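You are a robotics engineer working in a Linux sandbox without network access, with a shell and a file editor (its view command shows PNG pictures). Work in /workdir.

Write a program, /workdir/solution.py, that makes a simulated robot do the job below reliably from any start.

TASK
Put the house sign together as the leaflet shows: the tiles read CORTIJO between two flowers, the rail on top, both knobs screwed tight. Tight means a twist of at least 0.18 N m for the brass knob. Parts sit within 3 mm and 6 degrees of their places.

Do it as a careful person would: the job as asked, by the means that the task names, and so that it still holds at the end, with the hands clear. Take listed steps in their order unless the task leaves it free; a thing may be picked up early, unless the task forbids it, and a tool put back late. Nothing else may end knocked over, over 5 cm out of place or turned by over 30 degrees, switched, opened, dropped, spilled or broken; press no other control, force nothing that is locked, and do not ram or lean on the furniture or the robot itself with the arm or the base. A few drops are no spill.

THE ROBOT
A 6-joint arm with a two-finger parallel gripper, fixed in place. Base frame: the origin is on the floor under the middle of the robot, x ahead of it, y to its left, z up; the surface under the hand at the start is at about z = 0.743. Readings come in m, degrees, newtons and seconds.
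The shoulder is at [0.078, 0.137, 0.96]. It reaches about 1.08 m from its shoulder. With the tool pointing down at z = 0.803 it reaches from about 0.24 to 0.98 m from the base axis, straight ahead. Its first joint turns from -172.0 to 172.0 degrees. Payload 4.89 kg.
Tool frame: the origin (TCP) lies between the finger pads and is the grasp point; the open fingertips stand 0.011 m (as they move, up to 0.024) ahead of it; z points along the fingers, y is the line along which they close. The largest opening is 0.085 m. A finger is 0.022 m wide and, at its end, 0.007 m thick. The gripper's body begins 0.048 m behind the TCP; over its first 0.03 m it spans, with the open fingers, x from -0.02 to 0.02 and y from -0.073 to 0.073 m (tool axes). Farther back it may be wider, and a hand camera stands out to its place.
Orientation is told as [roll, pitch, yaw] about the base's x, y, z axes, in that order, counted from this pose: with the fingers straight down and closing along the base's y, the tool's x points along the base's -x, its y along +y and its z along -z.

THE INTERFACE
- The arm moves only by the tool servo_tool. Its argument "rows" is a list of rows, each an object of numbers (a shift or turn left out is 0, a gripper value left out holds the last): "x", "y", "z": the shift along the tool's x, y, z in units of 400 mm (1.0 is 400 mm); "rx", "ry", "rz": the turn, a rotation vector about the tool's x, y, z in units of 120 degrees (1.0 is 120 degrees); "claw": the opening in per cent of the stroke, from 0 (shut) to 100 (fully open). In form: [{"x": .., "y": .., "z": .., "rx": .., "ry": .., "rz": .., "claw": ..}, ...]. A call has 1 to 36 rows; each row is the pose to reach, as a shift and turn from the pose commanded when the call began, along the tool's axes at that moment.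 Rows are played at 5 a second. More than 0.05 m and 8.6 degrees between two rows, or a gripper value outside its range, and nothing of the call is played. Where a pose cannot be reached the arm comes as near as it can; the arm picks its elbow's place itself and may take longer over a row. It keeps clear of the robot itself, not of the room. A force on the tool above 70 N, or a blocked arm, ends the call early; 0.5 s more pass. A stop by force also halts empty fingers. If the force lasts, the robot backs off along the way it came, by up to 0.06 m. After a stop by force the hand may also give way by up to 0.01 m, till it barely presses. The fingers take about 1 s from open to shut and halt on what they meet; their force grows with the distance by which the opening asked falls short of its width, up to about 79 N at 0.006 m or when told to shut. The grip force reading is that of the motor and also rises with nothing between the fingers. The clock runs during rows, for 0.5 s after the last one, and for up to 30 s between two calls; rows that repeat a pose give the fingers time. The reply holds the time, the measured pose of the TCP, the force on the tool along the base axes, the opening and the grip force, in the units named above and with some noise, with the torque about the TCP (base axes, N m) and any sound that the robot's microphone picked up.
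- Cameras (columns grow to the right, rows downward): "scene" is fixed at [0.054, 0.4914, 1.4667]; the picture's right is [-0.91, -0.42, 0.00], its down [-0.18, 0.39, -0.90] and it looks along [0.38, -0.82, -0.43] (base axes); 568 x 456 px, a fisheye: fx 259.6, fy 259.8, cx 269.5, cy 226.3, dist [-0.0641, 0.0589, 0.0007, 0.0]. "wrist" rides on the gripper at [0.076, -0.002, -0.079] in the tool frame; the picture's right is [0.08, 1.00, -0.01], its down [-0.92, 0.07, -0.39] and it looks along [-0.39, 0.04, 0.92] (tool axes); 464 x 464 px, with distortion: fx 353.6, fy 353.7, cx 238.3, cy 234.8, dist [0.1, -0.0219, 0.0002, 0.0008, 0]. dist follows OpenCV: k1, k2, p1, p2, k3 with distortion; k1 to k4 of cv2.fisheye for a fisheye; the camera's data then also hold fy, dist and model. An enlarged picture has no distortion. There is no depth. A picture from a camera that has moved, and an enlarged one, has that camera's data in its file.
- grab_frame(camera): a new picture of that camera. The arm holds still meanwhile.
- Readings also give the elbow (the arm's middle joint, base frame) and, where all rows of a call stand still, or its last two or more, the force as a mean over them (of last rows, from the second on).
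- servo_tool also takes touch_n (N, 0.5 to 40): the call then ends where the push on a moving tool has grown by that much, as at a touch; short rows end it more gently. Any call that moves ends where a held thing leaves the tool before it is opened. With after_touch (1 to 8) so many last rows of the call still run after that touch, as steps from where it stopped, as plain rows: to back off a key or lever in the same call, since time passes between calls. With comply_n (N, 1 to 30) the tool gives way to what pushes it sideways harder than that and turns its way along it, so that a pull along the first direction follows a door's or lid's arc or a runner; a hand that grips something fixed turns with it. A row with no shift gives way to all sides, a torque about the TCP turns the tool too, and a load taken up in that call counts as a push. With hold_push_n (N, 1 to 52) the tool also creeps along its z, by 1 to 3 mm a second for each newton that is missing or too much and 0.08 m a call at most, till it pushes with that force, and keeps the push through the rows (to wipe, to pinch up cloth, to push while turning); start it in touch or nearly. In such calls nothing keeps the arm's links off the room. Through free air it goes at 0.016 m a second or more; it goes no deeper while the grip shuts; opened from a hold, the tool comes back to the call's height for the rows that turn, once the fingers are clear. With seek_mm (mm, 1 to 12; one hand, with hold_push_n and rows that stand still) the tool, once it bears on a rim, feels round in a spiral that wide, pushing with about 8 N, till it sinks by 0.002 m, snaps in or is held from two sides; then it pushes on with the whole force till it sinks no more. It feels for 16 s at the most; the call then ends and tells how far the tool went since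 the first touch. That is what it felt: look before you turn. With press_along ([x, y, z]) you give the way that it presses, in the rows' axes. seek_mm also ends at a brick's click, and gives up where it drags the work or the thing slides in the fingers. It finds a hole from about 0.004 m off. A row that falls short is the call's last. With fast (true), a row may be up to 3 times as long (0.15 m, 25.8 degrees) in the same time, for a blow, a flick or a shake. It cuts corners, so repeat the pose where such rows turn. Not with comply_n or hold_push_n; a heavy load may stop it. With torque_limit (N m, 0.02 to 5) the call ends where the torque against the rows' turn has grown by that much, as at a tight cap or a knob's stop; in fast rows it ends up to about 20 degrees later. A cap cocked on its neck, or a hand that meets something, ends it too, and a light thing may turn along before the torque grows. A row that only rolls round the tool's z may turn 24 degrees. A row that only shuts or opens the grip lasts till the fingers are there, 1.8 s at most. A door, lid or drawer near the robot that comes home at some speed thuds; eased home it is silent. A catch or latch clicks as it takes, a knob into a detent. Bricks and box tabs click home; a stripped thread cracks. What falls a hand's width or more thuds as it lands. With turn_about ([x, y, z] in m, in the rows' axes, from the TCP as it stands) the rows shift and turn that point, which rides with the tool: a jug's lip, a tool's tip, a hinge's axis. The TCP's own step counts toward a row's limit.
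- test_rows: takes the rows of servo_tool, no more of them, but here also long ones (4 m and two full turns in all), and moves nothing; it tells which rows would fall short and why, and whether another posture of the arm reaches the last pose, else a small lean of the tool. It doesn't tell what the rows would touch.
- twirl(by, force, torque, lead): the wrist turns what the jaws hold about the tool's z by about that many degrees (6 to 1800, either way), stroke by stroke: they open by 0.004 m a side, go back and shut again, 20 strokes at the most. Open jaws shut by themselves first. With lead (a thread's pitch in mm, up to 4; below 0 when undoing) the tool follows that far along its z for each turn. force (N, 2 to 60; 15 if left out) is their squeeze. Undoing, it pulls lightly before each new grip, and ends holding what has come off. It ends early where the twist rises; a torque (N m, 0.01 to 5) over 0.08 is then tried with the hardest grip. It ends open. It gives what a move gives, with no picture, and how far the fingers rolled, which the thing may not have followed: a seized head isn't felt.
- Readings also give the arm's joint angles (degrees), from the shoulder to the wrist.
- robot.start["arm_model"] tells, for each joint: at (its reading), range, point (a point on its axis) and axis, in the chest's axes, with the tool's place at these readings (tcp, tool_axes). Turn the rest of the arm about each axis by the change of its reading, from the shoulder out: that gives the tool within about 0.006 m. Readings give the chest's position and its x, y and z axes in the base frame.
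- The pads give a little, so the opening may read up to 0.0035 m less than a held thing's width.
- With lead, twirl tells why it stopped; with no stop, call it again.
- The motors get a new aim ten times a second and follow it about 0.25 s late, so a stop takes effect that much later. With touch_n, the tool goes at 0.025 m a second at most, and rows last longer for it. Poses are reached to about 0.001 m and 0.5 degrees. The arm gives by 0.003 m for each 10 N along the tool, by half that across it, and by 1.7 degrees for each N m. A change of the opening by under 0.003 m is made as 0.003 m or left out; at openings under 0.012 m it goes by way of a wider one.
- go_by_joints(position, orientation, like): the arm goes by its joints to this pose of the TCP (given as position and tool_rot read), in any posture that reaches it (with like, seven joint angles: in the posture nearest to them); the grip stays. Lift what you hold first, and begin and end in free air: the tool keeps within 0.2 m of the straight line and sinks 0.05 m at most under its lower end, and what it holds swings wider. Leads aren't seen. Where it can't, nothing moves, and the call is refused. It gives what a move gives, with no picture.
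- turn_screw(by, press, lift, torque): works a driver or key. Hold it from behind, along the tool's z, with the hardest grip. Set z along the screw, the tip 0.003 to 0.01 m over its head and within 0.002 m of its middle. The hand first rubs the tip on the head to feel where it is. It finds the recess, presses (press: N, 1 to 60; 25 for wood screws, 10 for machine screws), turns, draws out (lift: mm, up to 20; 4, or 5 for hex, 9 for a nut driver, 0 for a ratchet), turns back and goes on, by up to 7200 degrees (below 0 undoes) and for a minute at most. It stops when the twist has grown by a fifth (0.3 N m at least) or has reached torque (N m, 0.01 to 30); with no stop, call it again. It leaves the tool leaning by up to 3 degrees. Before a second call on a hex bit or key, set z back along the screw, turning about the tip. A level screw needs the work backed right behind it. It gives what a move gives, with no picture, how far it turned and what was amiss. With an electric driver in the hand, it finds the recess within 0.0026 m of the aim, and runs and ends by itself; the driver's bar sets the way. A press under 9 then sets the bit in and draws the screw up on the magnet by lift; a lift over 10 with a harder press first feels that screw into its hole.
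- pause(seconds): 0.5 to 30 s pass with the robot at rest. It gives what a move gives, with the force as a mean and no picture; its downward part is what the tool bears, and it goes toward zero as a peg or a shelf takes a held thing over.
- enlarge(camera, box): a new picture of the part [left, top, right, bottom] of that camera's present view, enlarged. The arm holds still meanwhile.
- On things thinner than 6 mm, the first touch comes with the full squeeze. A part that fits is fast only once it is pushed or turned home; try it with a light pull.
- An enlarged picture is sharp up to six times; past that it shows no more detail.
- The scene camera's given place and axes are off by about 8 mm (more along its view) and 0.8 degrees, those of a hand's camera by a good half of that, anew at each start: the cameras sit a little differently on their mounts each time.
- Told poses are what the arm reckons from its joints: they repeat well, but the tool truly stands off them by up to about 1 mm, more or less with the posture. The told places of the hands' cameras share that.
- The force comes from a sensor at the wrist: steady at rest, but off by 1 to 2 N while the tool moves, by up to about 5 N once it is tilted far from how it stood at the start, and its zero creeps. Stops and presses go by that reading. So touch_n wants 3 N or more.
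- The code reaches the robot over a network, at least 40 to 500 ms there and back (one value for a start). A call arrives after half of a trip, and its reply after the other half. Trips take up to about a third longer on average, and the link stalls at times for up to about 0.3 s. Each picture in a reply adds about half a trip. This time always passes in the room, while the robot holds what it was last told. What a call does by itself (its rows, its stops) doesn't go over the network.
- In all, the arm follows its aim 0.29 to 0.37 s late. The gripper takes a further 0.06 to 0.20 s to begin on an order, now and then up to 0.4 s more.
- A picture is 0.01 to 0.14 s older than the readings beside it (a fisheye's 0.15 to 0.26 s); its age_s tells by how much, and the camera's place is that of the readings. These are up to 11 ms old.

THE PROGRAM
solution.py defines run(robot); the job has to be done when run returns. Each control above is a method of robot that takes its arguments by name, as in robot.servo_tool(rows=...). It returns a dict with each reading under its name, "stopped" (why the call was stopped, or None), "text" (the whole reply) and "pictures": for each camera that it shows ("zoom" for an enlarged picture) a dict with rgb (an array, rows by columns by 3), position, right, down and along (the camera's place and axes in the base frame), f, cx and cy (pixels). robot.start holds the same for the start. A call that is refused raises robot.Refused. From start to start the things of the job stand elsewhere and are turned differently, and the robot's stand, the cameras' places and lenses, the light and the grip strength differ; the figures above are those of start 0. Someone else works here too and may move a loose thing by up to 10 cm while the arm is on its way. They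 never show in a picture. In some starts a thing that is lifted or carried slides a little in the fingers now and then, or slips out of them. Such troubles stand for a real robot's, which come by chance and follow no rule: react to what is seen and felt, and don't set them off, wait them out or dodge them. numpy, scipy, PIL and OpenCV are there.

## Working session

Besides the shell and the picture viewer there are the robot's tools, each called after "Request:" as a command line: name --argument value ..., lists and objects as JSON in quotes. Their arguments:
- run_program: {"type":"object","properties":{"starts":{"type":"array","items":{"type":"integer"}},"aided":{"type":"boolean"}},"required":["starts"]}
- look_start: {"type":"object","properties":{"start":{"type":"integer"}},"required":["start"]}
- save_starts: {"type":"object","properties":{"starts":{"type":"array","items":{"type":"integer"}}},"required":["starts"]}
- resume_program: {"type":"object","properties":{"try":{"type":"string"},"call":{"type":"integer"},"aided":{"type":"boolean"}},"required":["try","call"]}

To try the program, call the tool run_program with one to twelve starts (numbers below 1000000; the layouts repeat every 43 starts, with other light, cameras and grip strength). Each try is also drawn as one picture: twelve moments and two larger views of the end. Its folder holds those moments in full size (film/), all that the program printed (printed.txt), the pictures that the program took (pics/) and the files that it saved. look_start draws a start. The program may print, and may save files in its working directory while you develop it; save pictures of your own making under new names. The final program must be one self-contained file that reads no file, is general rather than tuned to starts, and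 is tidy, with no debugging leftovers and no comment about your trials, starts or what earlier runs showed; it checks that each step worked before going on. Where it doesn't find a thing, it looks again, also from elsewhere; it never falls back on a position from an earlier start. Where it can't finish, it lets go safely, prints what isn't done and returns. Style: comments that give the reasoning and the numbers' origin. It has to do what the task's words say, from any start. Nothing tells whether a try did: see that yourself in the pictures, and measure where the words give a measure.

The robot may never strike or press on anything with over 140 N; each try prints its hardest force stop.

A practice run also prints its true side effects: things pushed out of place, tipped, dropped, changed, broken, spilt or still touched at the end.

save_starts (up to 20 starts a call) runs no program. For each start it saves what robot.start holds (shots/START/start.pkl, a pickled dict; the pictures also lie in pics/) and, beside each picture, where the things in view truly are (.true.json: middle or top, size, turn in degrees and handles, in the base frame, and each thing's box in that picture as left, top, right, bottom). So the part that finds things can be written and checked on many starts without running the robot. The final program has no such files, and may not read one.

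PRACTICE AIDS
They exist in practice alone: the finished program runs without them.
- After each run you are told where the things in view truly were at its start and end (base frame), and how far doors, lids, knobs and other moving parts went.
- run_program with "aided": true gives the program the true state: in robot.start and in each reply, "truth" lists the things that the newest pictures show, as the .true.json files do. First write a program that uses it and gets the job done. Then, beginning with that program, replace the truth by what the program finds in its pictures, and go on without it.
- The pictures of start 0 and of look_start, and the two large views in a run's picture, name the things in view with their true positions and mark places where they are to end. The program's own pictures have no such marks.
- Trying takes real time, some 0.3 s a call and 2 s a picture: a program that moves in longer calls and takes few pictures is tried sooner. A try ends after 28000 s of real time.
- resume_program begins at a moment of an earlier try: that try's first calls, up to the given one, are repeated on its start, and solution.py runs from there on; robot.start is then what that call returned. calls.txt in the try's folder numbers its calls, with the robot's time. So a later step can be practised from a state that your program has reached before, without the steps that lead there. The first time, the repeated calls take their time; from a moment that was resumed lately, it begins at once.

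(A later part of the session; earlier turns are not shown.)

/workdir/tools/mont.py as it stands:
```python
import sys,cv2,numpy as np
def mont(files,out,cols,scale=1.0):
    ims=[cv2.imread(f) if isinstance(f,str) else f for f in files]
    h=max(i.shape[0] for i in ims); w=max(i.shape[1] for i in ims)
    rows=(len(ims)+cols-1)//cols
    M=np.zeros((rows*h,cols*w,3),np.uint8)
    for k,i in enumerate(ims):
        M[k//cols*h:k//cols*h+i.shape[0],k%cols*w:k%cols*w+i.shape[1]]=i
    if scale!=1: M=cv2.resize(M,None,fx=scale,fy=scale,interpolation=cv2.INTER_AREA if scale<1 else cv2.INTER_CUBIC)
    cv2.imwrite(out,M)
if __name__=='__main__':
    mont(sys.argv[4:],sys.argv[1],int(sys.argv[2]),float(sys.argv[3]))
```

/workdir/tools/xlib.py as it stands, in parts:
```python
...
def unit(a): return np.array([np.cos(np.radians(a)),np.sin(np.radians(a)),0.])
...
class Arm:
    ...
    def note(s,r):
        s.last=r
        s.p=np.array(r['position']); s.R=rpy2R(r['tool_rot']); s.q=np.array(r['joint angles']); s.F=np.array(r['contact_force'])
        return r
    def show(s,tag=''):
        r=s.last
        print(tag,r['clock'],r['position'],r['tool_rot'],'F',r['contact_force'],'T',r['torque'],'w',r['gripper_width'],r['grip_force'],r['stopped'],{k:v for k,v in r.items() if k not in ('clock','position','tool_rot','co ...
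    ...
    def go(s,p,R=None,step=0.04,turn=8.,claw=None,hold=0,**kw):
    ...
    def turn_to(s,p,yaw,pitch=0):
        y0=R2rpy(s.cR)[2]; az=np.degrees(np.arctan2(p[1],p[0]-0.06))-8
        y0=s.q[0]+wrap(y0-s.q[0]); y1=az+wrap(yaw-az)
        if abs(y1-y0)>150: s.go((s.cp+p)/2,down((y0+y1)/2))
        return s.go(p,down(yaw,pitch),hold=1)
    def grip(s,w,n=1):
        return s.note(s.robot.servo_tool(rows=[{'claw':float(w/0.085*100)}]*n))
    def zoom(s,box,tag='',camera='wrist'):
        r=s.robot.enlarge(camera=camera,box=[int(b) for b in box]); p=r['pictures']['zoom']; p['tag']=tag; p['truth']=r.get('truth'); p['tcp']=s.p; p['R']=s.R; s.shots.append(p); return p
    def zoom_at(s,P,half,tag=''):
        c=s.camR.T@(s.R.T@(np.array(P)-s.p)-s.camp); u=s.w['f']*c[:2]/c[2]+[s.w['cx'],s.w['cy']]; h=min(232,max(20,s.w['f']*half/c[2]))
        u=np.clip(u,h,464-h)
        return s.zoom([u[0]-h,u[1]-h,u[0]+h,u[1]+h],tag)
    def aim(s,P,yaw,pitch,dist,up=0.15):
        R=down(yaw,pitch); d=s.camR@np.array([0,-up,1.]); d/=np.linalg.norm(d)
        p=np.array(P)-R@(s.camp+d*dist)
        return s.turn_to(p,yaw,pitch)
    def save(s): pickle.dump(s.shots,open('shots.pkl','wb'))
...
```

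```bash
cd /workdir; cat > tools/tab2.py <<'E'
import json,pickle,numpy as np,os
def pol(p): return '%.2f@%4.0f'%(np.hypot(p[0]-.06,p[1]),np.degrees(np.arctan2(p[1],p[0]-.06)))
for s in sorted(map(int,os.listdir('shots')),key=lambda s:(s%43,s)):
    d=pickle.load(open(f'shots/{s}/start.pkl','rb'))
    T=json.load(open(f'shots/{s}/pics/000_scene.true.json'))['things']
    o='%3d tcp %s '%(s,pol(d['position']))
    for t in T:
        if 'size' not in t: continue
        c=np.array(t['centre']); u=np.array([np.cos(np.radians(t['yaw'])),np.sin(np.radians(t['yaw'])),0])
        if 'frame' in t['name']: o+='L%.3f z%.3f y%4.0f F %s %s '%(t['size'][0],t['foot_top_z'][0],t['yaw'],pol(c-u*t['size'][0]*.418),pol(c+u*t['size'][0]*.418))
        if 'rail' in t['name']: o+='R %s t%d '%(pol(c),t['tilt'])
        if 'knob' in t['name']: o+='K %s t%2d '%(pol(c),t['tilt'])
    tl=[t for t in T if t['name'].endswith('tile')]
    o+='T%d %.2f-%.2f tilt %d'%(len(tl),min(np.hypot(t['centre'][0]-.06,t['centre'][1]) for t in tl),max(np.hypot(t['centre'][0]-.06,t['centre'][1]) for t in tl),max(t['tilt'] for t in tl)) if tl else ''
    print(o,[t['name'] for t in T if not any(k in t['name'] for k in ('tile','rail','knob','frame','switch'))] or '')
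E
python3 tools/tab2.py
```

```text
  0 tcp 0.50@   8 L0.410 z0.743 y  26 F 0.54@  27 0.88@  26 R 1.02@  40 t0 K 0.83@   6 t 0 K 0.87@  -2 t 0 T9 0.65-0.93 tilt 0 
 43 tcp 0.57@  23 L0.410 z0.743 y  26 F 0.54@  27 0.88@  26 R 1.03@  40 t0 K 0.83@   6 t 0 K 0.87@  -2 t 0 T9 0.65-0.93 tilt 0 
 86 tcp 0.52@  68 L0.410 z0.743 y  26 F 0.54@  27 0.88@  26 R 1.03@  40 t0 T9 0.65-0.93 tilt 0 
129 tcp 0.45@  54 L0.410 z0.743 y  26 F 0.54@  27 0.88@  26 R 1.03@  40 t0 K 0.83@   6 t 0 K 0.87@  -2 t 0 T9 0.65-0.93 tilt 0 
  1 tcp 0.41@  32 L0.409 z0.733 y   3 F 0.51@  30 0.83@  19 R 0.95@  35 t0 K 0.72@   6 t 0 K 0.70@  -3 t90 T9 0.51-0.93 tilt 0 
 44 tcp 0.52@  38 L0.409 z0.733 y   3 F 0.51@  30 0.83@  19 R 0.95@  35 t0 K 0.72@   6 t 0 K 0.70@  -3 t90 T7 0.51-0.93 tilt 0 
 87 tcp 0.42@ -13 L0.409 z0.733 y   3 F 0.51@  30 0.83@  19 R 0.95@  35 t0 K 0.72@   6 t 0 K 0.70@  -3 t90 T9 0.51-0.93 tilt 0 
130 tcp 0.50@  15 L0.409 z0.733 y   3 F 0.51@  30 0.83@  19 R 0.95@  35 t0 K 0.72@   6 t 0 K 0.70@  -3 t90 T9 0.51-0.93 tilt 0 
  2 tcp 0.54@ -17 L0.405 z0.743 y -98 F 0.94@  31 0.77@  11 R 0.80@  33 t0 K 0.72@  -2 t 0 K 0.82@  -2 t90 T9 0.55-0.70 tilt 0 
 45 tcp 0.56@ -22 L0.405 z0.743 y -98 F 0.94@  31 0.77@  11 R 0.80@  33 t0 K 0.72@  -2 t 0 K 0.82@  -2 t90 T9 0.55-0.70 tilt 0 
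 88 tcp 0.50@  -2 L0.405 z0.743 y -98 F 0.94@  31 0.77@  11 R 0.80@  33 t0 K 0.72@  -2 t 0 K 0.82@  -2 t90 T9 0.55-0.70 tilt 0 
131 tcp 0.52@  -3 L0.405 z0.743 y -98 F 0.94@  31 0.77@  11 R 0.80@  33 t0 K 0.72@  -2 t 0 K 0.82@  -2 t90 T9 0.55-0.70 tilt 0 
  3 tcp 0.58@  78 L0.396 z0.748 y -98 F 0.91@  32 0.74@  12 R 0.90@  45 t0 K 0.77@   5 t 0 T5 0.70-0.82 tilt 0 
 46 tcp 0.47@  42 L0.396 z0.748 y -98 F 0.91@  32 0.74@  12 R 0.90@  45 t0 K 0.66@   8 t90 K 0.77@   5 t 0 T8 0.48-0.82 tilt 0 
  4 tcp 0.53@  10 L0.357 z0.740 y 160 F 0.88@  18 0.67@  34 R 0.98@  37 t0 K 0.84@  12 t 0 K 0.91@   4 t 0 T9 0.66-0.90 tilt 0 
 47 tcp 0.43@  38 L0.357 z0.740 y 160 F 0.88@  18 0.67@  34 R 0.98@  37 t0 K 0.84@  12 t 0 T9 0.66-0.90 tilt 0 
  5 tcp 0.38@  35 L0.364 z0.735 y -77 F 0.85@  25 0.84@   5 R 0.91@  35 t0 K 0.67@  13 t 0 T9 0.53-0.76 tilt 0 
 48 tcp 0.54@ -18 L0.364 z0.735 y -77 F 0.85@  25 0.84@   5 R 0.91@  35 t0 K 0.67@  13 t 0 K 0.74@  -9 t 0 T9 0.53-0.76 tilt 0 
  6 tcp 0.53@  94 L0.402 z0.735 y 128 F 0.76@  47 0.87@  69 R 0.72@  69 t0 K 0.80@  30 t 0 T9 0.59-0.69 tilt 0 
 49 tcp 0.47@  87 L0.402 z0.735 y 128 F 0.76@  47 0.87@  69 R 0.72@  69 t0 K 0.80@  30 t 0 K 0.80@  26 t 0 T9 0.59-0.69 tilt 0 
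  7 tcp 0.39@ -40 L0.399 z0.741 y -92 F 0.88@  10 0.87@ -12 R 0.86@  27 t0 K 0.63@  -9 t90 K 0.83@ -23 t 0 T9 0.52-0.70 tilt 0 
 50 tcp 0.51@  13 L0.399 z0.741 y -92 F 0.88@  10 0.87@ -12 R 0.86@  27 t0 K 0.63@  -9 t90 K 0.83@ -23 t 0 T9 0.52-0.70 tilt 0 
  8 tcp 0.50@  -3 L0.366 z0.741 y -11 F 0.47@  40 0.70@  20 R 0.90@  35 t0 K 0.72@   1 t 0 K 0.76@  -5 t90 T9 0.55-0.81 tilt 0 
  9 tcp 0.41@  33 L0.357 z0.736 y 105 F 0.87@   4 0.86@  24 R 0.97@  37 t0 K 0.73@   6 t90 K 0.85@  -1 t 0 T9 0.57-0.80 tilt 0 
 10 tcp 0.46@  31 L0.363 z0.731 y  20 F 0.55@  19 0.85@  19 R 1.01@  29 t0 K 0.83@   2 t 0 K 0.73@  -5 t 0 T9 0.61-0.91 tilt 0 
 11 tcp 0.54@  29 L0.379 z0.739 y  -1 F 0.58@  43 0.84@  28 R 1.00@  47 t0 K 0.80@  19 t 0 K 0.73@  11 t 0 T9 0.60-0.87 tilt 0 
 12 tcp 0.52@  34 L0.380 z0.739 y 178 F 0.76@  26 0.50@  43 R 0.87@  41 t0 K 0.79@  13 t90 K 0.72@   5 t 0 T9 0.55-0.82 tilt 0 
 13 tcp 0.55@ -15 L0.409 z0.743 y -89 F 0.87@  20 0.82@  -3 R 0.88@  32 t0 K 0.78@  -6 t 0 K 0.78@ -10 t90 T9 0.53-0.71 tilt 0 
 14 tcp 0.61@  59 L0.417 z0.749 y -80 F 0.94@  41 0.82@  20 R 0.88@  45 t0 K 0.79@  11 t 0 K 0.70@   5 t 0 T9 0.56-0.75 tilt 0 
 15 tcp 0.52@  36 L0.394 z0.743 y 111 F 0.81@   4 0.78@  28 R 0.95@  44 t0 K 0.64@  12 t 0 K 0.66@   1 t90 T9 0.54-0.80 tilt 0 
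 16 tcp 0.48@  42 L0.384 z0.735 y  86 F 0.86@  21 1.03@  37 R 0.90@  42 t0 K 0.74@  13 t 0 K 0.66@   1 t90 T9 0.58-0.89 tilt 0 
 59 tcp 0.42@  44 L0.384 z0.735 y  86 F 0.86@  21 1.03@  37 R 0.90@  42 t0 K 0.74@  13 t 0 T9 0.58-0.89 tilt 0 
102 tcp 0.56@  72 L0.384 z0.735 y  86 F 0.86@  20 1.03@  37 R 0.90@  42 t0 T6 0.58-0.89 tilt 0 
145 tcp 0.50@  13 L0.384 z0.735 y  86 F 0.86@  21 1.03@  37 R 0.90@  42 t0 K 0.74@  13 t 0 K 0.66@   1 t90 T9 0.58-0.89 tilt 0 
188 tcp 0.53@  27 L0.384 z0.735 y  86 F 0.86@  20 1.03@  37 R 0.90@  42 t0 K 0.74@  13 t 0 K 0.66@   1 t90 T9 0.58-0.89 tilt 0 
231 tcp 0.49@  73 L0.384 z0.735 y  86 F 0.86@  20 1.03@  37 R 0.90@  42 t0 K 0.74@  13 t 0 K 0.66@   1 t90 T9 0.58-0.89 tilt 0 
 17 tcp 0.50@  -8 L0.387 z0.741 y  68 F 0.83@ -18 0.91@   3 R 0.76@   2 t0 K 0.77@ -26 t 0 K 0.87@ -33 t90 T9 0.59-0.64 tilt 0 
 60 tcp 0.56@  -1 L0.387 z0.741 y  68 F 0.83@ -18 0.91@   3 R 0.76@   2 t0 K 0.77@ -26 t 0 K 0.87@ -33 t90 T9 0.59-0.64 tilt 0 
 18 tcp 0.43@  64 L0.411 z0.730 y -14 F 0.60@  39 0.85@  20 R 1.03@  37 t0 K 0.79@   5 t 0 K 0.82@   3 t 0 T9 0.52-0.92 tilt 0 
 19 tcp 0.49@  58 L0.417 z0.731 y -81 F 0.90@  37 0.80@  14 R 0.91@  51 t0 K 0.66@  23 t 0 K 0.76@   6 t90 T9 0.53-0.80 tilt 0 
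 20 tcp 0.55@   9 L0.382 z0.731 y -89 F 0.90@  31 0.79@  11 R 1.01@  45 t0 K 0.81@   7 t 0 K 0.59@   7 t 0 T9 0.58-0.73 tilt 0 
 21 tcp 0.52@ -13 L0.383 z0.741 y-174 F 0.88@  14 0.56@  18 R 0.99@  21 t0 K 0.77@  -6 t 0 K 0.89@  -9 t 0 T9 0.59-0.92 tilt 0 
 22 tcp 0.57@ -11 L0.413 z0.737 y -81 F 0.90@  35 0.81@  12 R 0.87@  42 t0 K 0.74@   7 t 0 T9 0.50-0.82 tilt 0 
 23 tcp 0.54@  30 L0.396 z0.738 y-165 F 0.84@  23 0.52@  29 R 0.95@  38 t0 K 0.63@  13 t 0 K 0.66@   1 t90 T9 0.51-0.92 tilt 0 
 24 tcp 0.51@  24 L0.367 z0.736 y-170 F 0.77@  22 0.47@  30 R 0.89@  35 t0 K 0.68@  -1 t90 K 0.77@  -6 t 0 T9 0.58-0.76 tilt 0 
 25 tcp 0.57@   1 L0.381 z0.731 y -85 F 0.92@  31 0.83@  11 R 0.94@  43 t0 K 0.70@   9 t 0 K 0.72@  -4 t90 T9 0.58-0.75 tilt 0 
 26 tcp 0.58@  98 L0.391 z0.740 y -51 F 0.91@  72 0.78@  52 R 0.92@  85 t0 K 0.70@  51 t 0 K 0.70@  39 t 0 T9 0.59-0.65 tilt 0 
 27 tcp 0.53@  81 L0.359 z0.745 y -91 F 0.93@  33 0.80@  15 R 0.89@  41 t0 K 0.79@  10 t90 K 0.67@  14 t 0 T9 0.54-0.81 tilt 0 
 28 tcp 0.57@  71 L0.361 z0.743 y -80 F 0.87@  27 0.83@   7 R 0.97@  46 t0 K 0.74@  14 t90 T9 0.50-0.83 tilt 0 
 29 tcp 0.41@ -11 L0.358 z0.731 y -90 F 0.86@  11 0.86@  -9 R 0.76@  12 t0 K 0.88@ -18 t 0 T9 0.62-0.70 tilt 0 
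 30 tcp 0.52@  53 L0.363 z0.731 y -85 F 0.82@  23 0.78@   2 R 0.93@  32 t0 K 0.67@   5 t90 T9 0.48-0.68 tilt 0 
 31 tcp 0.56@  -3 L0.387 z0.744 y 166 F 0.88@  18 0.63@  34 R 0.95@  34 t0 K 0.77@   6 t90 K 0.88@  -5 t90 T9 0.68-0.92 tilt 0 
 32 tcp 0.47@ -17 L0.406 z0.748 y-169 F 0.83@  23 0.50@  32 R 0.94@  44 t0 K 0.63@  19 t 0 K 0.76@   8 t90 T9 0.55-0.85 tilt 0 
 33 tcp 0.47@ -29 L0.362 z0.737 y-105 F 0.92@  23 0.77@   5 R 1.02@  36 t0 K 0.76@  -8 t90 T9 0.48-0.95 tilt 0 
 34 tcp 0.57@   4 L0.395 z0.737 y  89 F 0.77@  16 0.92@  36 R 0.93@  49 t0 K 0.84@   8 t 0 K 0.75@   6 t 0 T8 0.58-0.76 tilt 0 
 35 tcp 0.50@  -8 L0.408 z0.736 y  92 F 0.79@  12 0.91@  34 R 0.77@  37 t0 K 0.64@   7 t 0 K 0.81@  -4 t90 T9 0.57-0.66 tilt 0 
 36 tcp 0.50@   2 L0.364 z0.736 y -13 F 0.58@  29 0.83@  15 R 1.04@  34 t0 K 0.89@   6 t 0 K 0.74@   8 t90 T9 0.56-0.92 tilt 0 
 37 tcp 0.55@  12 L0.388 z0.742 y -10 F 0.54@  18 0.84@   7 R 0.95@  32 t0 K 0.78@  -1 t 0 T9 0.61-0.76 tilt 0 
 38 tcp 0.54@ -11 L0.370 z0.735 y -85 F 0.90@  29 0.82@   9 R 0.87@  37 t0 K 0.75@   4 t 0 K 0.78@ -10 t90 T9 0.60-0.83 tilt 0 
 39 tcp 0.42@  34 L0.411 z0.740 y -88 F 0.88@  23 0.83@  -0 R 1.02@  38 t0 K 0.76@   1 t 0 K 0.70@   9 t90 T9 0.53-0.85 tilt 0 
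```

```bash
cd /workdir; cat tools/xlib.py - > solution.py <<'E'
import time
def run(robot):
    a=Arm(robot); t0=time.time()
    f=T(robot,'frame')[0]; c=np.array(f['centre']); u=unit(f['yaw']); z0=f['foot_top_z'][0]
    full=[0,0,464,464]
    for y in (0,80,160,-70,-140):
        a.turn_to(np.array([0.62,0.15,1.0]),y); a.zoom(full,'cal')
        print('err',np.round((a.p-a.cp)*1000,2),np.round(Rot.from_matrix(a.R@a.cR.T).as_rotvec(degrees=True),2))
    P=np.array([0.62,0.15,z0])
    for y,p in ((-90,25),(-40,-15),(0,30),(40,-15),(80,20)):
        a.aim(P,y,p,0.36); a.zoom(full,'cal')
        print('err',np.round((a.p-a.cp)*1000,2),np.round(Rot.from_matrix(a.R@a.cR.T).as_rotvec(degrees=True),2))
    e=c-u*0.155; e[2]=z0+0.04
    for y,p,d in ((93,45,0.33),(93,10,0.28),(93,-15,0.27),(3,-15,0.27),(3,40,0.3),(-87,-15,0.27),(-87,10,0.28),(-87,45,0.33)):
        a.aim(e,y,p,d); a.zoom_at(e,0.06,'frame')
        print('err',np.round((a.p-a.cp)*1000,2),np.round(Rot.from_matrix(a.R@a.cR.T).as_rotvec(degrees=True),2))
        if y==93: a.zoom_at(e+u*0.015-[0,0,0.022],0.025,'pocket')
    print('t',time.time()-t0)
    a.turn_to(np.array([0.6,0.4,0.9]),0)
    for d in ([1,0,0],[1,0,0],[-1,0,0],[-.3,0,0],[0,.3,0],[0,.3,0],[0,-.3,0],[0,0,.3],[0,0,-.3],[0,0,-20],[0,0,20]):
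        a.go(a.cp+np.array(d)/1000)
        print(d,'err',np.round((a.p-a.cp)*1000,2),np.round(Rot.from_matrix(a.R@a.cR.T).as_rotvec(degrees=True),2))
    a.note(robot.pause(seconds=1));print('err',np.round((a.p-a.cp)*1000,2))
    print('t',time.time()-t0)
    for w in (0.06,0.04,0.025,0.012,0):
        a.grip(w); a.show('grip'); a.zoom(full,'fingers%g'%a.last['gripper_width'])
    a.go([0.6,0.4,z0+0.035]); a.show()
    a.go([0.6,0.4,z0+0.01],step=0.001,touch_n=3); a.show('touch')
    a.note(robot.pause(seconds=0.5)); a.show()
    a.go([0.6,0.4,0.9],claw=50); a.show()
    # frame weight
    a.turn_to(np.array([c[0],c[1],0.9]),f['yaw'])
    a.go([c[0],c[1],z0+0.034]); a.show()
    a.grip(0.0); a.show('frame grip')
    a.go(a.cp+[0,0,0.012],step=0.002,hold=3); a.show('lift')
    a.go(a.cp+[0.0,0.07,0],step=0.01,hold=3); a.show('moved')
    a.go(a.cp-[0,0,0.012],step=0.002,hold=3); a.show('down')
    a.grip(0.05); a.go(a.cp+[0,0,0.15])
    print('t',time.time()-t0)
    a.save()
E
```

```text
(no output)
```

Request:
run_program --starts '[1]' --aided true

```text
start 1: the program ran to its end; ended at 121 s after 75 calls; force stops 0; side effects: none; picture: runs/007_start1/film.png
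truly, at the start (base frame, m): iron sign frame middle [0.669, 0.261, 0.781], turned 3.0 degrees; flower tile middle [0.737, 0.582, 0.771], turned -73.0 degrees; letter c tile middle [0.571, 0.1, 0.771], turned -89.0 degrees; letter o tile middle [0.572, 0.053, 0.771], turned 91.0 degrees; letter r tile middle [0.572, -0.04, 0.771], turned 90.0 degrees; letter t tile middle [0.765, 0.493, 0.771], turned -73.0 degrees; letter i tile middle [0.724, 0.626, 0.771], turned 107.0 degrees; letter j tile middle [0.71, 0.671, 0.771], turned 106.0 degrees; letter o tile middle [0.572, 0.007, 0.771], turned -89.0 degrees; flower tile middle [0.751, 0.537, 0.771], turned 107.0 degrees; top rail middle [0.839, 0.543, 0.74], turned -85.0 degrees; brass knob middle [0.774, 0.07, 0.751], turned -124.0 degrees; brass knob middle [0.756, -0.031, 0.747], turned -6.0 degrees; short tile holder middle [0.572, 0.03, 0.741], turned -90.0 degrees
truly, at the end (base frame, m): iron sign frame middle [0.668, 0.331, 0.787], turned 3.0 degrees; flower tile middle [0.737, 0.582, 0.771], turned -73.0 degrees; letter c tile middle [0.571, 0.1, 0.771], turned -89.0 degrees; letter o tile middle [0.572, 0.053, 0.771], turned 91.0 degrees; letter r tile middle [0.572, -0.04, 0.771], turned 90.0 degrees; letter t tile middle [0.765, 0.493, 0.771], turned -73.0 degrees; letter i tile middle [0.724, 0.626, 0.771], turned 107.0 degrees; letter j tile middle [0.71, 0.671, 0.771], turned 106.0 degrees; letter o tile middle [0.572, 0.007, 0.771], turned -89.0 degrees; flower tile middle [0.751, 0.537, 0.771], turned 107.0 degrees; top rail middle [0.841, 0.547, 0.74], turned -84.0 degrees; brass knob middle [0.774, 0.07, 0.751], turned -124.0 degrees; brass knob middle [0.756, -0.031, 0.747], turned -6.0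 degrees; long tile holder middle [0.737, 0.582, 0.742], turned -73.0 degrees; sign leaflet middle [1.014, 0.264, 0.856], turned -98.0 degrees; short tile holder middle [0.572, 0.03, 0.741], turned -90.0 degrees
rip 86.4 [0.5999, 0.4004, 0.8995] [0.2, 0.0, -0.2] F [0.5, 0.0, 0.1] T [0.0, 0.06, -0.04] w 0.0403 0.1 None {'mean force': [0.37, 0.01, 0.04]}
grip 88.5 [0.5999, 0.4004, 0.8995] [0.2, 0.0, -0.2] F [0.4, -0.2, 0.1] T [0.04, 0.05, -0.04] w 0.0253 0.0 None {'mean force': [0.35, -0.01, 0.04]}
grip 90.5 [0.5999, 0.4004, 0.8995] [0.2, 0.0, -0.2] F [0.4, -0.3, 0.1] T [0.05, 0.05, -0.05] w 0.0125 0.0 None {'mean force': [0.35, -0.02, 0.04]}
grip 92.5 [0.5999, 0.4004, 0.8995] [0.2, 0.0, -0.2] F [0.5, 0.0, 0.1] T [0.01, 0.06, -0.04] w 0.0 32.7 None {'mean force': [0.41, -0.01, 0.04]}
 94.7 [0.5998, 0.4004, 0.768] [0.2, 0.0, -0.2] F [0.2, 0.1, 0.2] T [-0.01, 0.03, -0.02] w 0.0 32.7 None {}
STOP 98.0 [0.5994, 0.4002, 0.758] [0.2, 0.0, -0.2] F [-0.1, -0.1, 0.4] T [0.03, -0.02, -0.01] w 0.0 32.0 stopped in row 12: the force on the tool changed by as much as was asked; the commanded pose now lies on the row's line, as far along as the tool got {'stopped in row 12': "the force on the tool changed by as much as was asked; the commanded pose now lies on the row's line, as far along as the tool got"}
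touch 98.0 [0.5994, 0.4002, 0.758] [0.2, 0.0, -0.2] F [-0.1, -0.1, 0.4] T [0.03, -0.02, -0.01] w 0.0 32.0 stopped in row 12: the force on the tool changed by as much as was asked; the commanded pose now lies on the row's line, as far along as the tool got {'stopped in row 12': "the force on the tool changed by as much as was asked; the commanded pose now lies on the row's line, as far along as the tool got"}
 99.3 [0.5995, 0.4002, 0.758] [0.2, 0.0, -0.2] F [0.1, 0.0, -0.2] T [0.01, 0.02, -0.01] w 0.0 32.9 None {'mean force': [-0.06, 0.0, 0.18]}
 101.1 [0.5996, 0.4006, 0.8996] [0.2, 0.0, -0.2] F [-0.3, 0.1, 0.1] T [-0.02, -0.08, -0.03] w 0.0429 0.0 None {}
 104.8 [0.6695, 0.2605, 0.7671] [-0.1, 0.1, 3.4] F [0.6, -0.1, 0.3] T [0.03, 0.09, 0.0] w 0.0429 0.0 None {}
frame grip 106.6 [0.6695, 0.2608, 0.7672] [0.0, 0.1, 3.4] F [0.2, -0.1, 0.7] T [0.05, 0.09, -0.04] w 0.0152 43.8 None {'mean force': [0.28, 0.26, 0.51]}
lift 109.6 [0.6694, 0.2615, 0.7793] [-0.1, 0.1, 3.4] F [0.1, 0.0, -10.6] T [0.0, 0.0, -0.02] w 0.0152 44.1 None {'mean force': [0.14, -0.05, -10.88]}
moved 112.7 [0.6695, 0.331, 0.7787] [-0.1, 0.1, 3.4] F [0.4, -0.3, -11.0] T [0.04, 0.01, -0.01] w 0.0152 43.7 None {'mean force': [0.15, -0.29, -10.75]}
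down 115.9 [0.6698, 0.3317, 0.7732] [-0.2, -0.3, 3.3] F [-1.7, -0.6, 5.4] T [-0.02, 0.0, -0.03] w 0.0152 43.7 None {'mean force': [-2.62, -0.72, 4.96]}
t 55.74797439575195
```

```bash
cd /workdir; cat runs/*7_start1/printed.txt | head -42
```

```text
err [-0.2  0.  -0.2] [ 0.1 -0.  -0. ]
err [-0.3  0.  -0.3] [ 0.1  -0.02 -0.2 ]
err [-0.4  0.1 -0.2] [-0.09  0.03  0.2 ]
err [-0.6  0.1 -0.4] [0.15 0.16 0.1 ]
err [-0.6  0.1 -0.4] [ 0.08  0.06 -0.1 ]
err [0.19 0.28 0.17] [-0.1  -0.09 -0.06]
err [ 0.19 -0.26 -0.33] [ 0.2   0.09 -0.13]
err [-0.95 -0.01  0.4 ] [ 0.09 -0.1   0.15]
err [ 0.04  0.14 -0.33] [-0.05  0.22  0.07]
err [-0.36 -0.11 -0.29] [-0.15 -0.26  0.1 ]
err [-0.22  0.41 -0.3 ] [-0.  0. -0.]
err [-0.03  0.27 -0.52] [-0.2  -0.01  0.2 ]
err [-0.32  0.44  0.  ] [0.09 0.1  0.07]
err [-1.09  0.12 -0.3 ] [-0.1   0.09 -0.17]
err [-0.45  0.15  0.41] [-0.08 -0.   -0.16]
err [-0.7   0.19  0.8 ] [-0.  -0.   0.1]
err [-0.29  0.55  0.48] [-0.19 -0.11  0.02]
err [-0.8   0.61  0.  ] [-0.1   0.07  0.13]
t 28.880300283432007
[1, 0, 0] err [-0.2 -0.1 -0.1] [ 0.2 -0.  -0.2]
[1, 0, 0] err [-1.2  0.   0. ] [ 0.2 -0.  -0.2]
[-1, 0, 0] err [-0.2  0.   0. ] [ 0.2 -0.  -0.2]
[-0.3, 0, 0] err [0.1 0.  0. ] [ 0.2 -0.  -0.2]
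[0, 0.3, 0] err [-0.7  0.6  0.2] [ 0.2 -0.  -0.2]
[0, 0.3, 0] err [-0.6  0.3  0.2] [ 0.2 -0.  -0.2]
[0, -0.3, 0] err [-0.6  0.6  0.2] [ 0.2 -0.  -0.2]
[0, 0, 0.3] err [-0.6  0.6 -0.1] [ 0.2 -0.  -0.2]
[0, 0, -0.3] err [-0.6  0.6  0.2] [ 0.2 -0.  -0.2]
[0, 0, -20] err [-0.6  0.7 -0.2] [ 0.2 -0.  -0.2]
[0, 0, 20] err [-0.8  0.1 -0.5] [ 0.2 -0.  -0.2]
err [-0.8  0.1 -0.5]
t 35.605648040771484
grip 84.4 [0.5999, 0.4004, 0.8995] [0.2, 0.0, -0.2] F [0.6, 0.0, 0.1] T [0.01, 0.07, -0.04] w 0.0605 0.1 None {'mean force': [0.33, 0.02, 0.02]}
grip 86.4 [0.5999, 0.4004, 0.8995] [0.2, 0.0, -0.2] F [0.5, 0.0, 0.1] T [0.0, 0.06, -0.04] w 0.0403 0.1 None {'mean force': [0.37, 0.01, 0.04]}
grip 88.5 [0.5999, 0.4004, 0.8995] [0.2, 0.0, -0.2] F [0.4, -0.2, 0.1] T [0.04, 0.05, -0.04] w 0.0253 0.0 None {'mean force': [0.35, -0.01, 0.04]}
grip 90.5 [0.5999, 0.4004, 0.8995] [0.2, 0.0, -0.2] F [0.4, -0.3, 0.1] T [0.05, 0.05, -0.05] w 0.0125 0.0 None {'mean force': [0.35, -0.02, 0.04]}
grip 92.5 [0.5999, 0.4004, 0.8995] [0.2, 0.0, -0.2] F [0.5, 0.0, 0.1] T [0.01, 0.06, -0.04] w 0.0 32.7 None {'mean force': [0.41, -0.01, 0.04]}
 94.7 [0.5998, 0.4004, 0.768] [0.2, 0.0, -0.2] F [0.2, 0.1, 0.2] T [-0.01, 0.03, -0.02] w 0.0 32.7 None {}
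STOP 98.0 [0.5994, 0.4002, 0.758] [0.2, 0.0, -0.2] F [-0.1, -0.1, 0.4] T [0.03, -0.02, -0.01] w 0.0 32.0 stopped in row 12: the force on the tool changed by as much as was asked; the commanded pose now lies on the row's line, as far along as the tool got {'stopped in row 12': "the force on the tool changed by as much as was asked; the commanded pose now lies on the row's line, as far along as the tool got"}
touch 98.0 [0.5994, 0.4002, 0.758] [0.2, 0.0, -0.2] F [-0.1, -0.1, 0.4] T [0.03, -0.02, -0.01] w 0.0 32.0 stopped in row 12: the force on the tool changed by as much as was asked; the commanded pose now lies on the row's line, as far along as the tool got {'stopped in row 12': "the force on the tool changed by as much as was asked; the commanded pose now lies on the row's line, as far along as the tool got"}
 99.3 [0.5995, 0.4002, 0.758] [0.2, 0.0, -0.2] F [0.1, 0.0, -0.2] T [0.01, 0.02, -0.01] w 0.0 32.9 None {'mean force': [-0.06, 0.0, 0.18]}
 101.1 [0.5996, 0.4006, 0.8996] [0.2, 0.0, -0.2] F [-0.3, 0.1, 0.1] T [-0.02, -0.08, -0.03] w 0.0429 0.0 None {}
```

```bash
cd /workdir; cat > tools/v.py <<'E'
import pickle,sys,cv2,numpy as np
sys.path.insert(0,'tools')
from mont import mont
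def load(run): return pickle.load(open(f'{run}/shots.pkl','rb'))
def bgr(p,gamma=1): return (255*(p['rgb'][...,::-1]/255.)**gamma).astype(np.uint8).copy()
E
python3 -c "
import sys; sys.path.insert(0,'tools')
from v import *
S=load('runs/007_start1'); print([(i,s['tag']) for i,s in enumerate(S)])
mont([bgr(s,0.6) for s in S if s['tag'] in('frame','pocket')]+[bgr(S[-2])],'pics/m1.png',4)
for s in S:
  for t in s['truth']:
    if 'leaf' in t['name']: print(t); break
"
```

```text
[(0, 'cal'), (1, 'cal'), (2, 'cal'), (3, 'cal'), (4, 'cal'), (5, 'cal'), (6, 'cal'), (7, 'cal'), (8, 'cal'), (9, 'cal'), (10, 'frame'), (11, 'pocket'), (12, 'frame'), (13, 'pocket'), (14, 'frame'), (15, 'pocket'), (16, 'frame'), (17, 'frame'), (18, 'frame'), (19, 'frame'), (20, 'frame'), (21, 'fingers0.0605'), (22, 'fingers0.0403'), (23, 'fingers0.0253'), (24, 'fingers0.0125'), (25, 'fingers0')]
{'name': 'sign leaflet', 'centre': [1.014, 0.264, 0.856], 'size': [0.389, 0.178, 0.246], 'yaw': -98.0, 'tilt': 0, 'foot_top_z': [0.733, 0.979]}
{'name': 'sign leaflet', 'centre': [1.014, 0.264, 0.856], 'size': [0.389, 0.178, 0.246], 'yaw': -98.0, 'tilt': 0, 'foot_top_z': [0.733, 0.979]}
{'name': 'sign leaflet', 'centre': [1.014, 0.264, 0.856], 'size': [0.389, 0.178, 0.246], 'yaw': -98.0, 'tilt': 0, 'foot_top_z': [0.733, 0.979]}
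{'name': 'sign leaflet', 'centre': [1.014, 0.264, 0.856], 'size': [0.389, 0.178, 0.246], 'yaw': -98.0, 'tilt': 0, 'foot_top_z': [0.733, 0.979]}
{'name': 'sign leaflet', 'centre': [1.014, 0.264, 0.856], 'size': [0.389, 0.178, 0.246], 'yaw': -98.0, 'tilt': 0, 'foot_top_z': [0.733, 0.979]}
{'name': 'sign leaflet', 'centre': [1.014, 0.264, 0.856], 'size': [0.389, 0.178, 0.246], 'yaw': -98.0, 'tilt': 0, 'foot_top_z': [0.733, 0.979]}
{'name': 'sign leaflet', 'centre': [1.014, 0.264, 0.856], 'size': [0.389, 0.178, 0.246], 'yaw': -98.0, 'tilt': 0, 'foot_top_z': [0.733, 0.979]}
{'name': 'sign leaflet', 'centre': [1.014, 0.264, 0.856], 'size': [0.389, 0.178, 0.246], 'yaw': -98.0, 'tilt': 0, 'foot_top_z': [0.733, 0.979]}
{'name': 'sign leaflet', 'centre': [1.014, 0.264, 0.856], 'size': [0.389, 0.178, 0.246], 'yaw': -98.0, 'tilt': 0, 'foot_top_z': [0.733, 0.979]}
{'name': 'sign leaflet', 'centre': [1.014, 0.264, 0.856], 'size': [0.389, 0.178, 0.246], 'yaw': -98.0, 'tilt': 0, 'foot_top_z': [0.733, 0.979]}
{'name': 'sign leaflet', 'centre': [1.014, 0.264, 0.856], 'size': [0.389, 0.178, 0.246], 'yaw': -98.0, 'tilt': 0, 'foot_top_z': [0.733, 0.979]}
{'name': 'sign leaflet', 'centre': [1.014, 0.264, 0.856], 'size': [0.389, 0.178, 0.246], 'yaw': -98.0, 'tilt': 0, 'foot_top_z': [0.733, 0.979]}
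{'name': 'sign leaflet', 'centre': [1.014, 0.264, 0.856], 'size': [0.389, 0.178, 0.246], 'yaw': -98.0, 'tilt': 0, 'foot_top_z': [0.733, 0.979]}
{'name': 'sign leaflet', 'centre': [1.014, 0.264, 0.856], 'size': [0.389, 0.178, 0.246], 'yaw': -98.0, 'tilt': 0, 'foot_top_z': [0.733, 0.979]}
```

View /workdir/pics/m1.png

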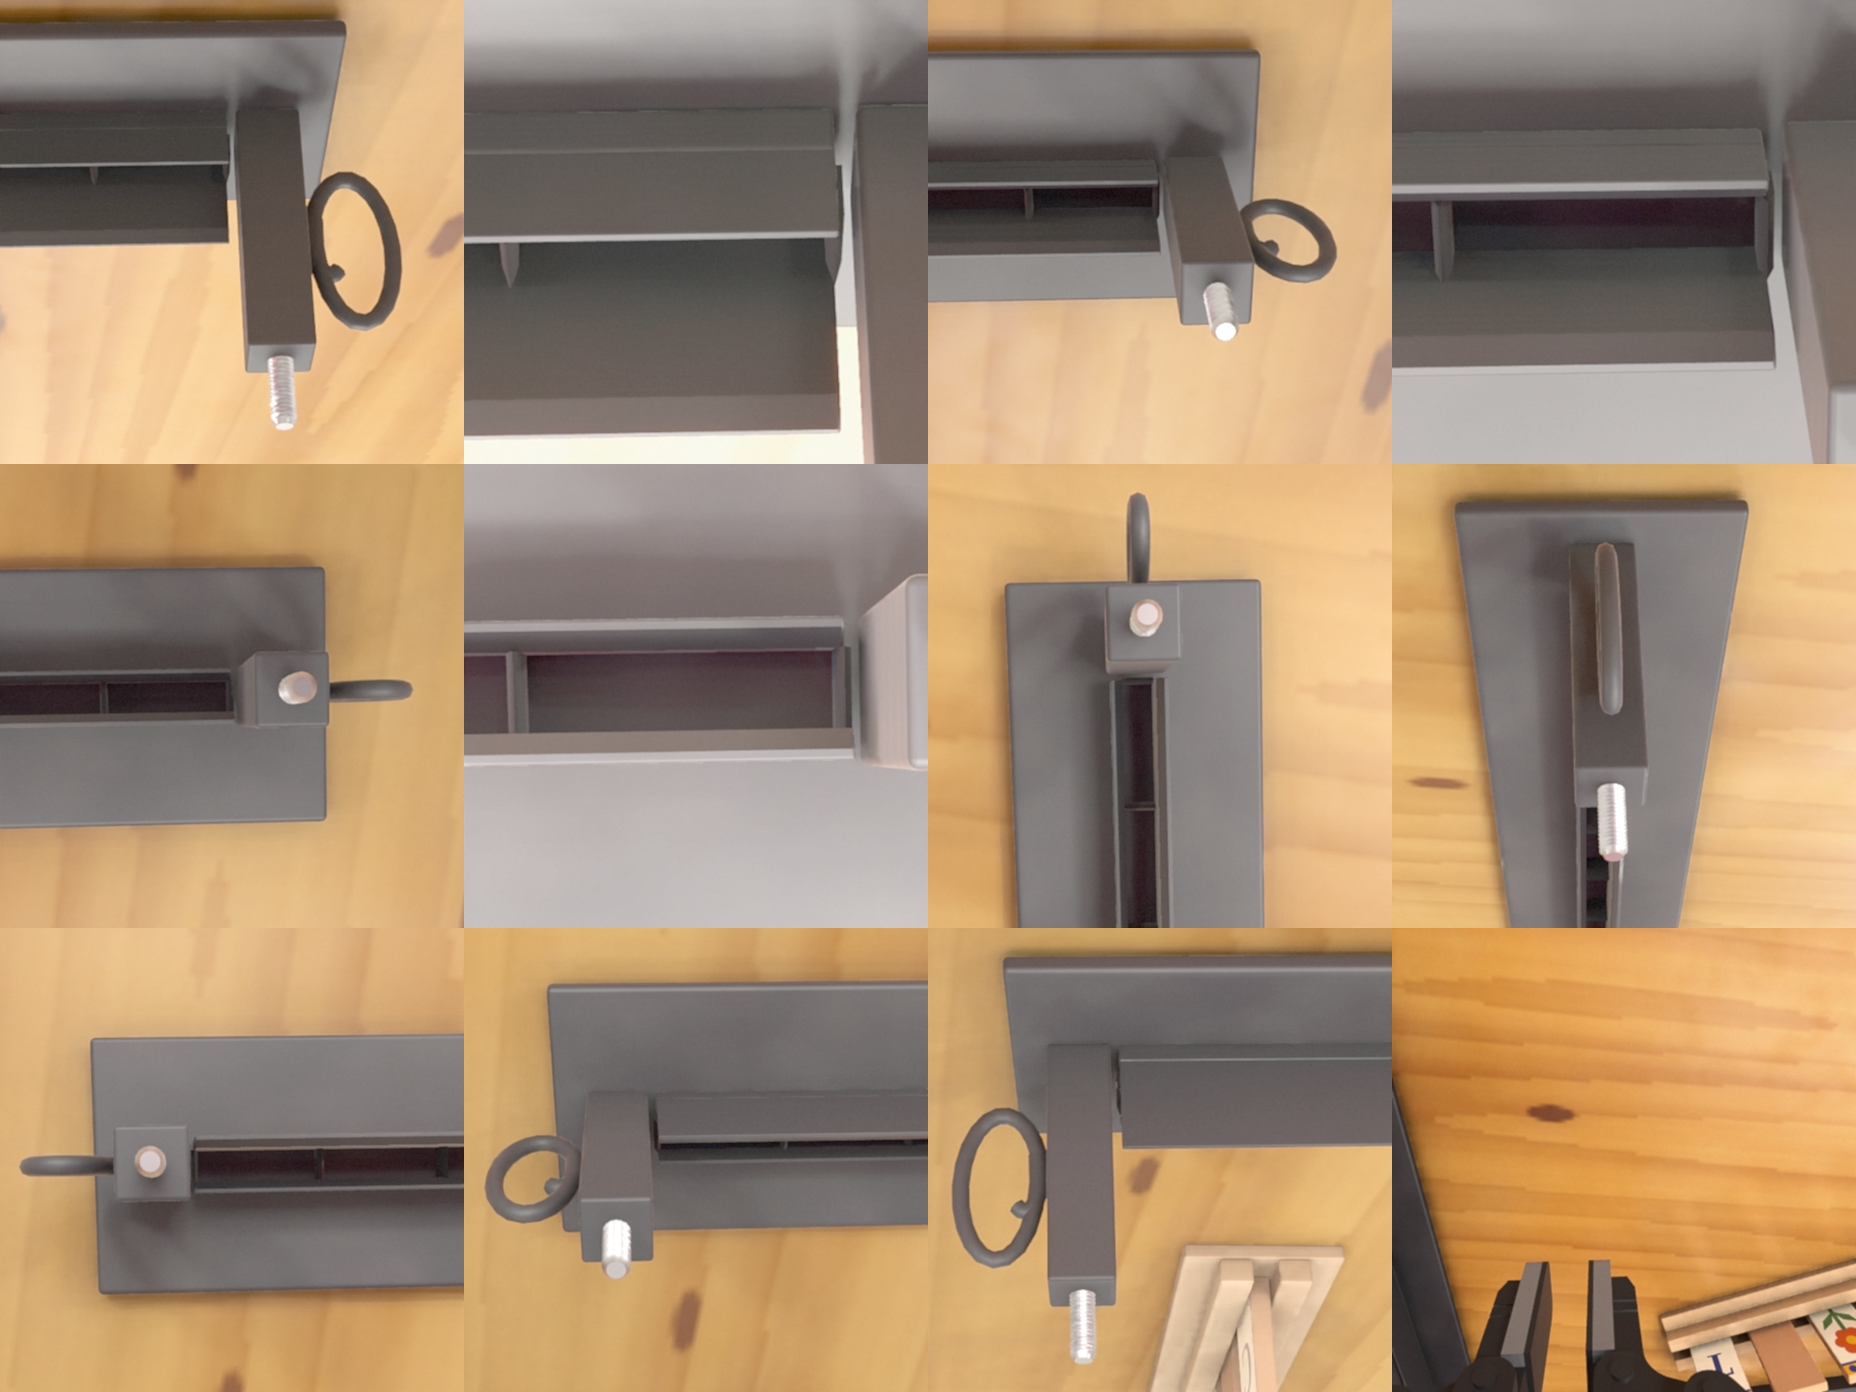

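```bash
cd /workdir; cat > tools/cal0.py <<'E'
import sys,time; sys.path.insert(0,'tools')
from v import *
from scipy.spatial.transform import Rotation as Rot
from scipy.optimize import least_squares
S=[s for s in load('runs/007_start1') if s['tag']=='cal']
def cam(s,x):
    A=np.array([s['right'],s['down'],s['along']]).T
    U,_,Vt=np.linalg.svd(A);A=U@Vt
    return s['position']+A@x[:3],A@Rot.from_rotvec(x[3:6]).as_matrix()
def plane(s,x,uv):
    C,A=cam(s,x); d=np.c_[(uv-[s['cx'],s['cy']])/(s['f']*(1+(x[9] if len(x)>9 else 0))),np.ones(len(uv))]@A.T
    n=np.array([0,0,1.]) if len(x)<8 else np.array([x[7],x[8],1.])
    t=((np.array([.62,.15,x[6]])-C)@n)/(d@n)
    return (C+d*t[:,None])[:,:2]
def H(s,x,o,res):
    C,A=cam(s,x);K=np.array([[s['f'],0,s['cx']],[0,s['f'],s['cy']],[0,0,1]])
    return K@A.T@np.array([[res,0,o[0]-C[0]],[0,res,o[1]-C[1]],[0,0,x[6]-C[2]]])
x=np.r_[np.zeros(6),0.74]; o=(0.3,-0.17); res=0.0008;N=800
mask0=np.ones((464,464),np.uint8); mask0[320:,:90]=0; mask0[320:,300:]=0
for it,(srch,half) in enumerate(((25,20),(5,16),(3,16))):
    O=[];M=[];Hs=[]
    for s in S:
        g=np.log(s['rgb'].astype(np.float32).sum(2)+30); h=H(s,x,o,res);Hs.append(h)
        w=cv2.warpPerspective(g,h,(N,N),flags=cv2.INTER_CUBIC|cv2.WARP_INVERSE_MAP,borderMode=cv2.BORDER_REPLICATE)
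        O.append(cv2.GaussianBlur(w,(0,0),1.0)-cv2.GaussianBlur(w,(0,0),4))
        M.append(cv2.erode(cv2.warpPerspective(mask0,h,(N,N),flags=cv2.INTER_NEAREST|cv2.WARP_INVERSE_MAP),np.ones((2*half+7,)*2),borderValue=0))
    if it==2: mont([np.clip(128+1500*a,0,255).astype(np.uint8)[...,None].repeat(3,2) for a in O[:2]],'pics/m1.png',2)
    obs=[]
    for i in range(len(S)):
        pts=cv2.goodFeaturesToTrack(np.clip(O[i],-.03,.03),120,0.001,18,mask=M[i],blockSize=15)[:,0].astype(int)
        for j in range(i+1,len(S)):
            a=[];b=[]
            for u,v in pts:
                r=half+srch
                if not M[j][v,u] or min(u,v)<r or max(u,v)>=N-r: continue
                c=cv2.matchTemplate(O[j][v-r:v+r+1,u-r:u+r+1],O[i][v-half:v+half+1,u-half:u+half+1],cv2.TM_CCOEFF_NORMED)
                _,m,_,(p,q)=cv2.minMaxLoc(c)
                if m<0.8 or min(p,q)==0 or max(p,q)==2*srch: continue
                k=c[q-1:q+2,p-1:p+2]; g=np.array([k[1,2]-k[1,0],k[2,1]-k[0,1]])/2
                Hh=np.array([[k[1,2]+k[1,0]-2*m,(k[2,2]+k[0,0]-k[0,2]-k[2,0])/4],[0,k[2,1]+k[0,1]-2*m]]);Hh[1,0]=Hh[0,1]
                if np.linalg.eigvalsh(-Hh)[0]<0.03: continue
                d=-np.linalg.solve(Hh,g)
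                a.append([u,v]);b.append([u+p-srch+d[0],v+q-srch+d[1]])
            if a: obs.append((i,j,cv2.perspectiveTransform(np.array([a],float),Hs[i])[0],cv2.perspectiveTransform(np.array([b],float),Hs[j])[0]))
    def f(x,obs=obs): return np.concatenate([(plane(S[i],x,a)-plane(S[j],x,b)).ravel() for i,j,a,b in obs])*1000
    for fs in ((5,1) if it==0 else (0.5,)):
        x=least_squares(f,x,loss='cauchy',f_scale=fs,x_scale=.001).x
    print(it,len(f(x))//2,np.median(abs(f(x))),np.round(x*1000,2))
for name,ob in (('yaw only+2',[o for o in obs if o[1]<7]),('tilt only',[o for o in obs if o[0]>4])):
    y=least_squares(f,x,loss='cauchy',f_scale=.5,x_scale=.001,args=(ob,)).x;print(name,np.median(abs(f(y,ob))),np.round(y*1000,2))
for n in (2,3):
    y=least_squares(f,np.r_[x,np.zeros(n)],loss='cauchy',f_scale=.5,x_scale=.001).x;print(np.median(abs(f(y))),np.round(y*1000,2))
for ob in obs[:17]: r=f(x,[ob]).reshape(-1,2); print(ob[:2],len(r),np.round(np.median(r,0),2),np.round(np.median(abs(r-np.median(r,0))),2))
np.save('tools/x1.npy',x)
E
time python3 tools/cal0.py
```

```text
0 363 0.45046964017755875 [ 5.2100e+00 -1.4500e+00  1.6300e+00 -3.0900e+00 -3.3000e-01 -1.2600e+00
  7.3403e+02]
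1 356 0.3140859445476818 [ 4.8600e+00 -1.3000e+00  3.0000e-02 -3.5200e+00  1.6800e+00 -5.5300e+00
  7.3392e+02]
2 299 0.23963250216911536 [ 4.9100e+00 -1.3600e+00  1.9000e-01 -3.6300e+00  1.6000e+00 -6.4700e+00
  7.3391e+02]
yaw only+2 0.27548357290688164 [  5.79  -1.22  -2.28  -4.91  -0.99  -1.73 734.3 ]
tilt only 0.22607248214123743 [ 2.4700e+00 -2.0940e+01  1.3924e+02 -7.7000e-01  2.1900e+00 -5.8000e-01
  7.3378e+02]
0.24764304758528866 [ 4.9300e+00 -1.2400e+00  3.0000e-01 -3.2700e+00  1.4400e+00 -5.9300e+00
  7.3395e+02  8.9000e-01 -1.3300e+00]
0.26725844346287 [  4.99  -0.95   2.78  -2.5    1.07  -4.62 733.97   1.18  -2.53  -7.15]
(0, 1) 8 [-0.13  0.31] 0.13
(0, 2) 6 [-0.23  0.05] 0.07
(0, 3) 11 [0.17 0.42] 0.33
(0, 4) 6 [-0.26  0.23] 0.13
(0, 5) 4 [0.39 0.13] 0.14
(0, 6) 12 [-0.14 -0.21] 0.14
(0, 7) 7 [-0.07 -0.32] 0.17
(0, 8) 17 [-0.2 -0.1] 0.09
(0, 9) 5 [-0.37 -0.14] 0.09
(1, 2) 7 [-0.13 -0.16] 0.09
(1, 3) 7 [0.02 0.69] 0.22
(1, 4) 6 [-0.18 -0.3 ] 0.06
(1, 5) 3 [ 0.5  -0.24] 0.13
(1, 6) 10 [ 0.01 -0.15] 0.17
(1, 7) 3 [ 0.18 -0.18] 0.04
(1, 8) 8 [0.33 0.18] 0.43
(1, 9) 7 [-0.24 -0.27] 0.11
real	0m5.196s
user	0m5.246s
sys	0m0.299s
```

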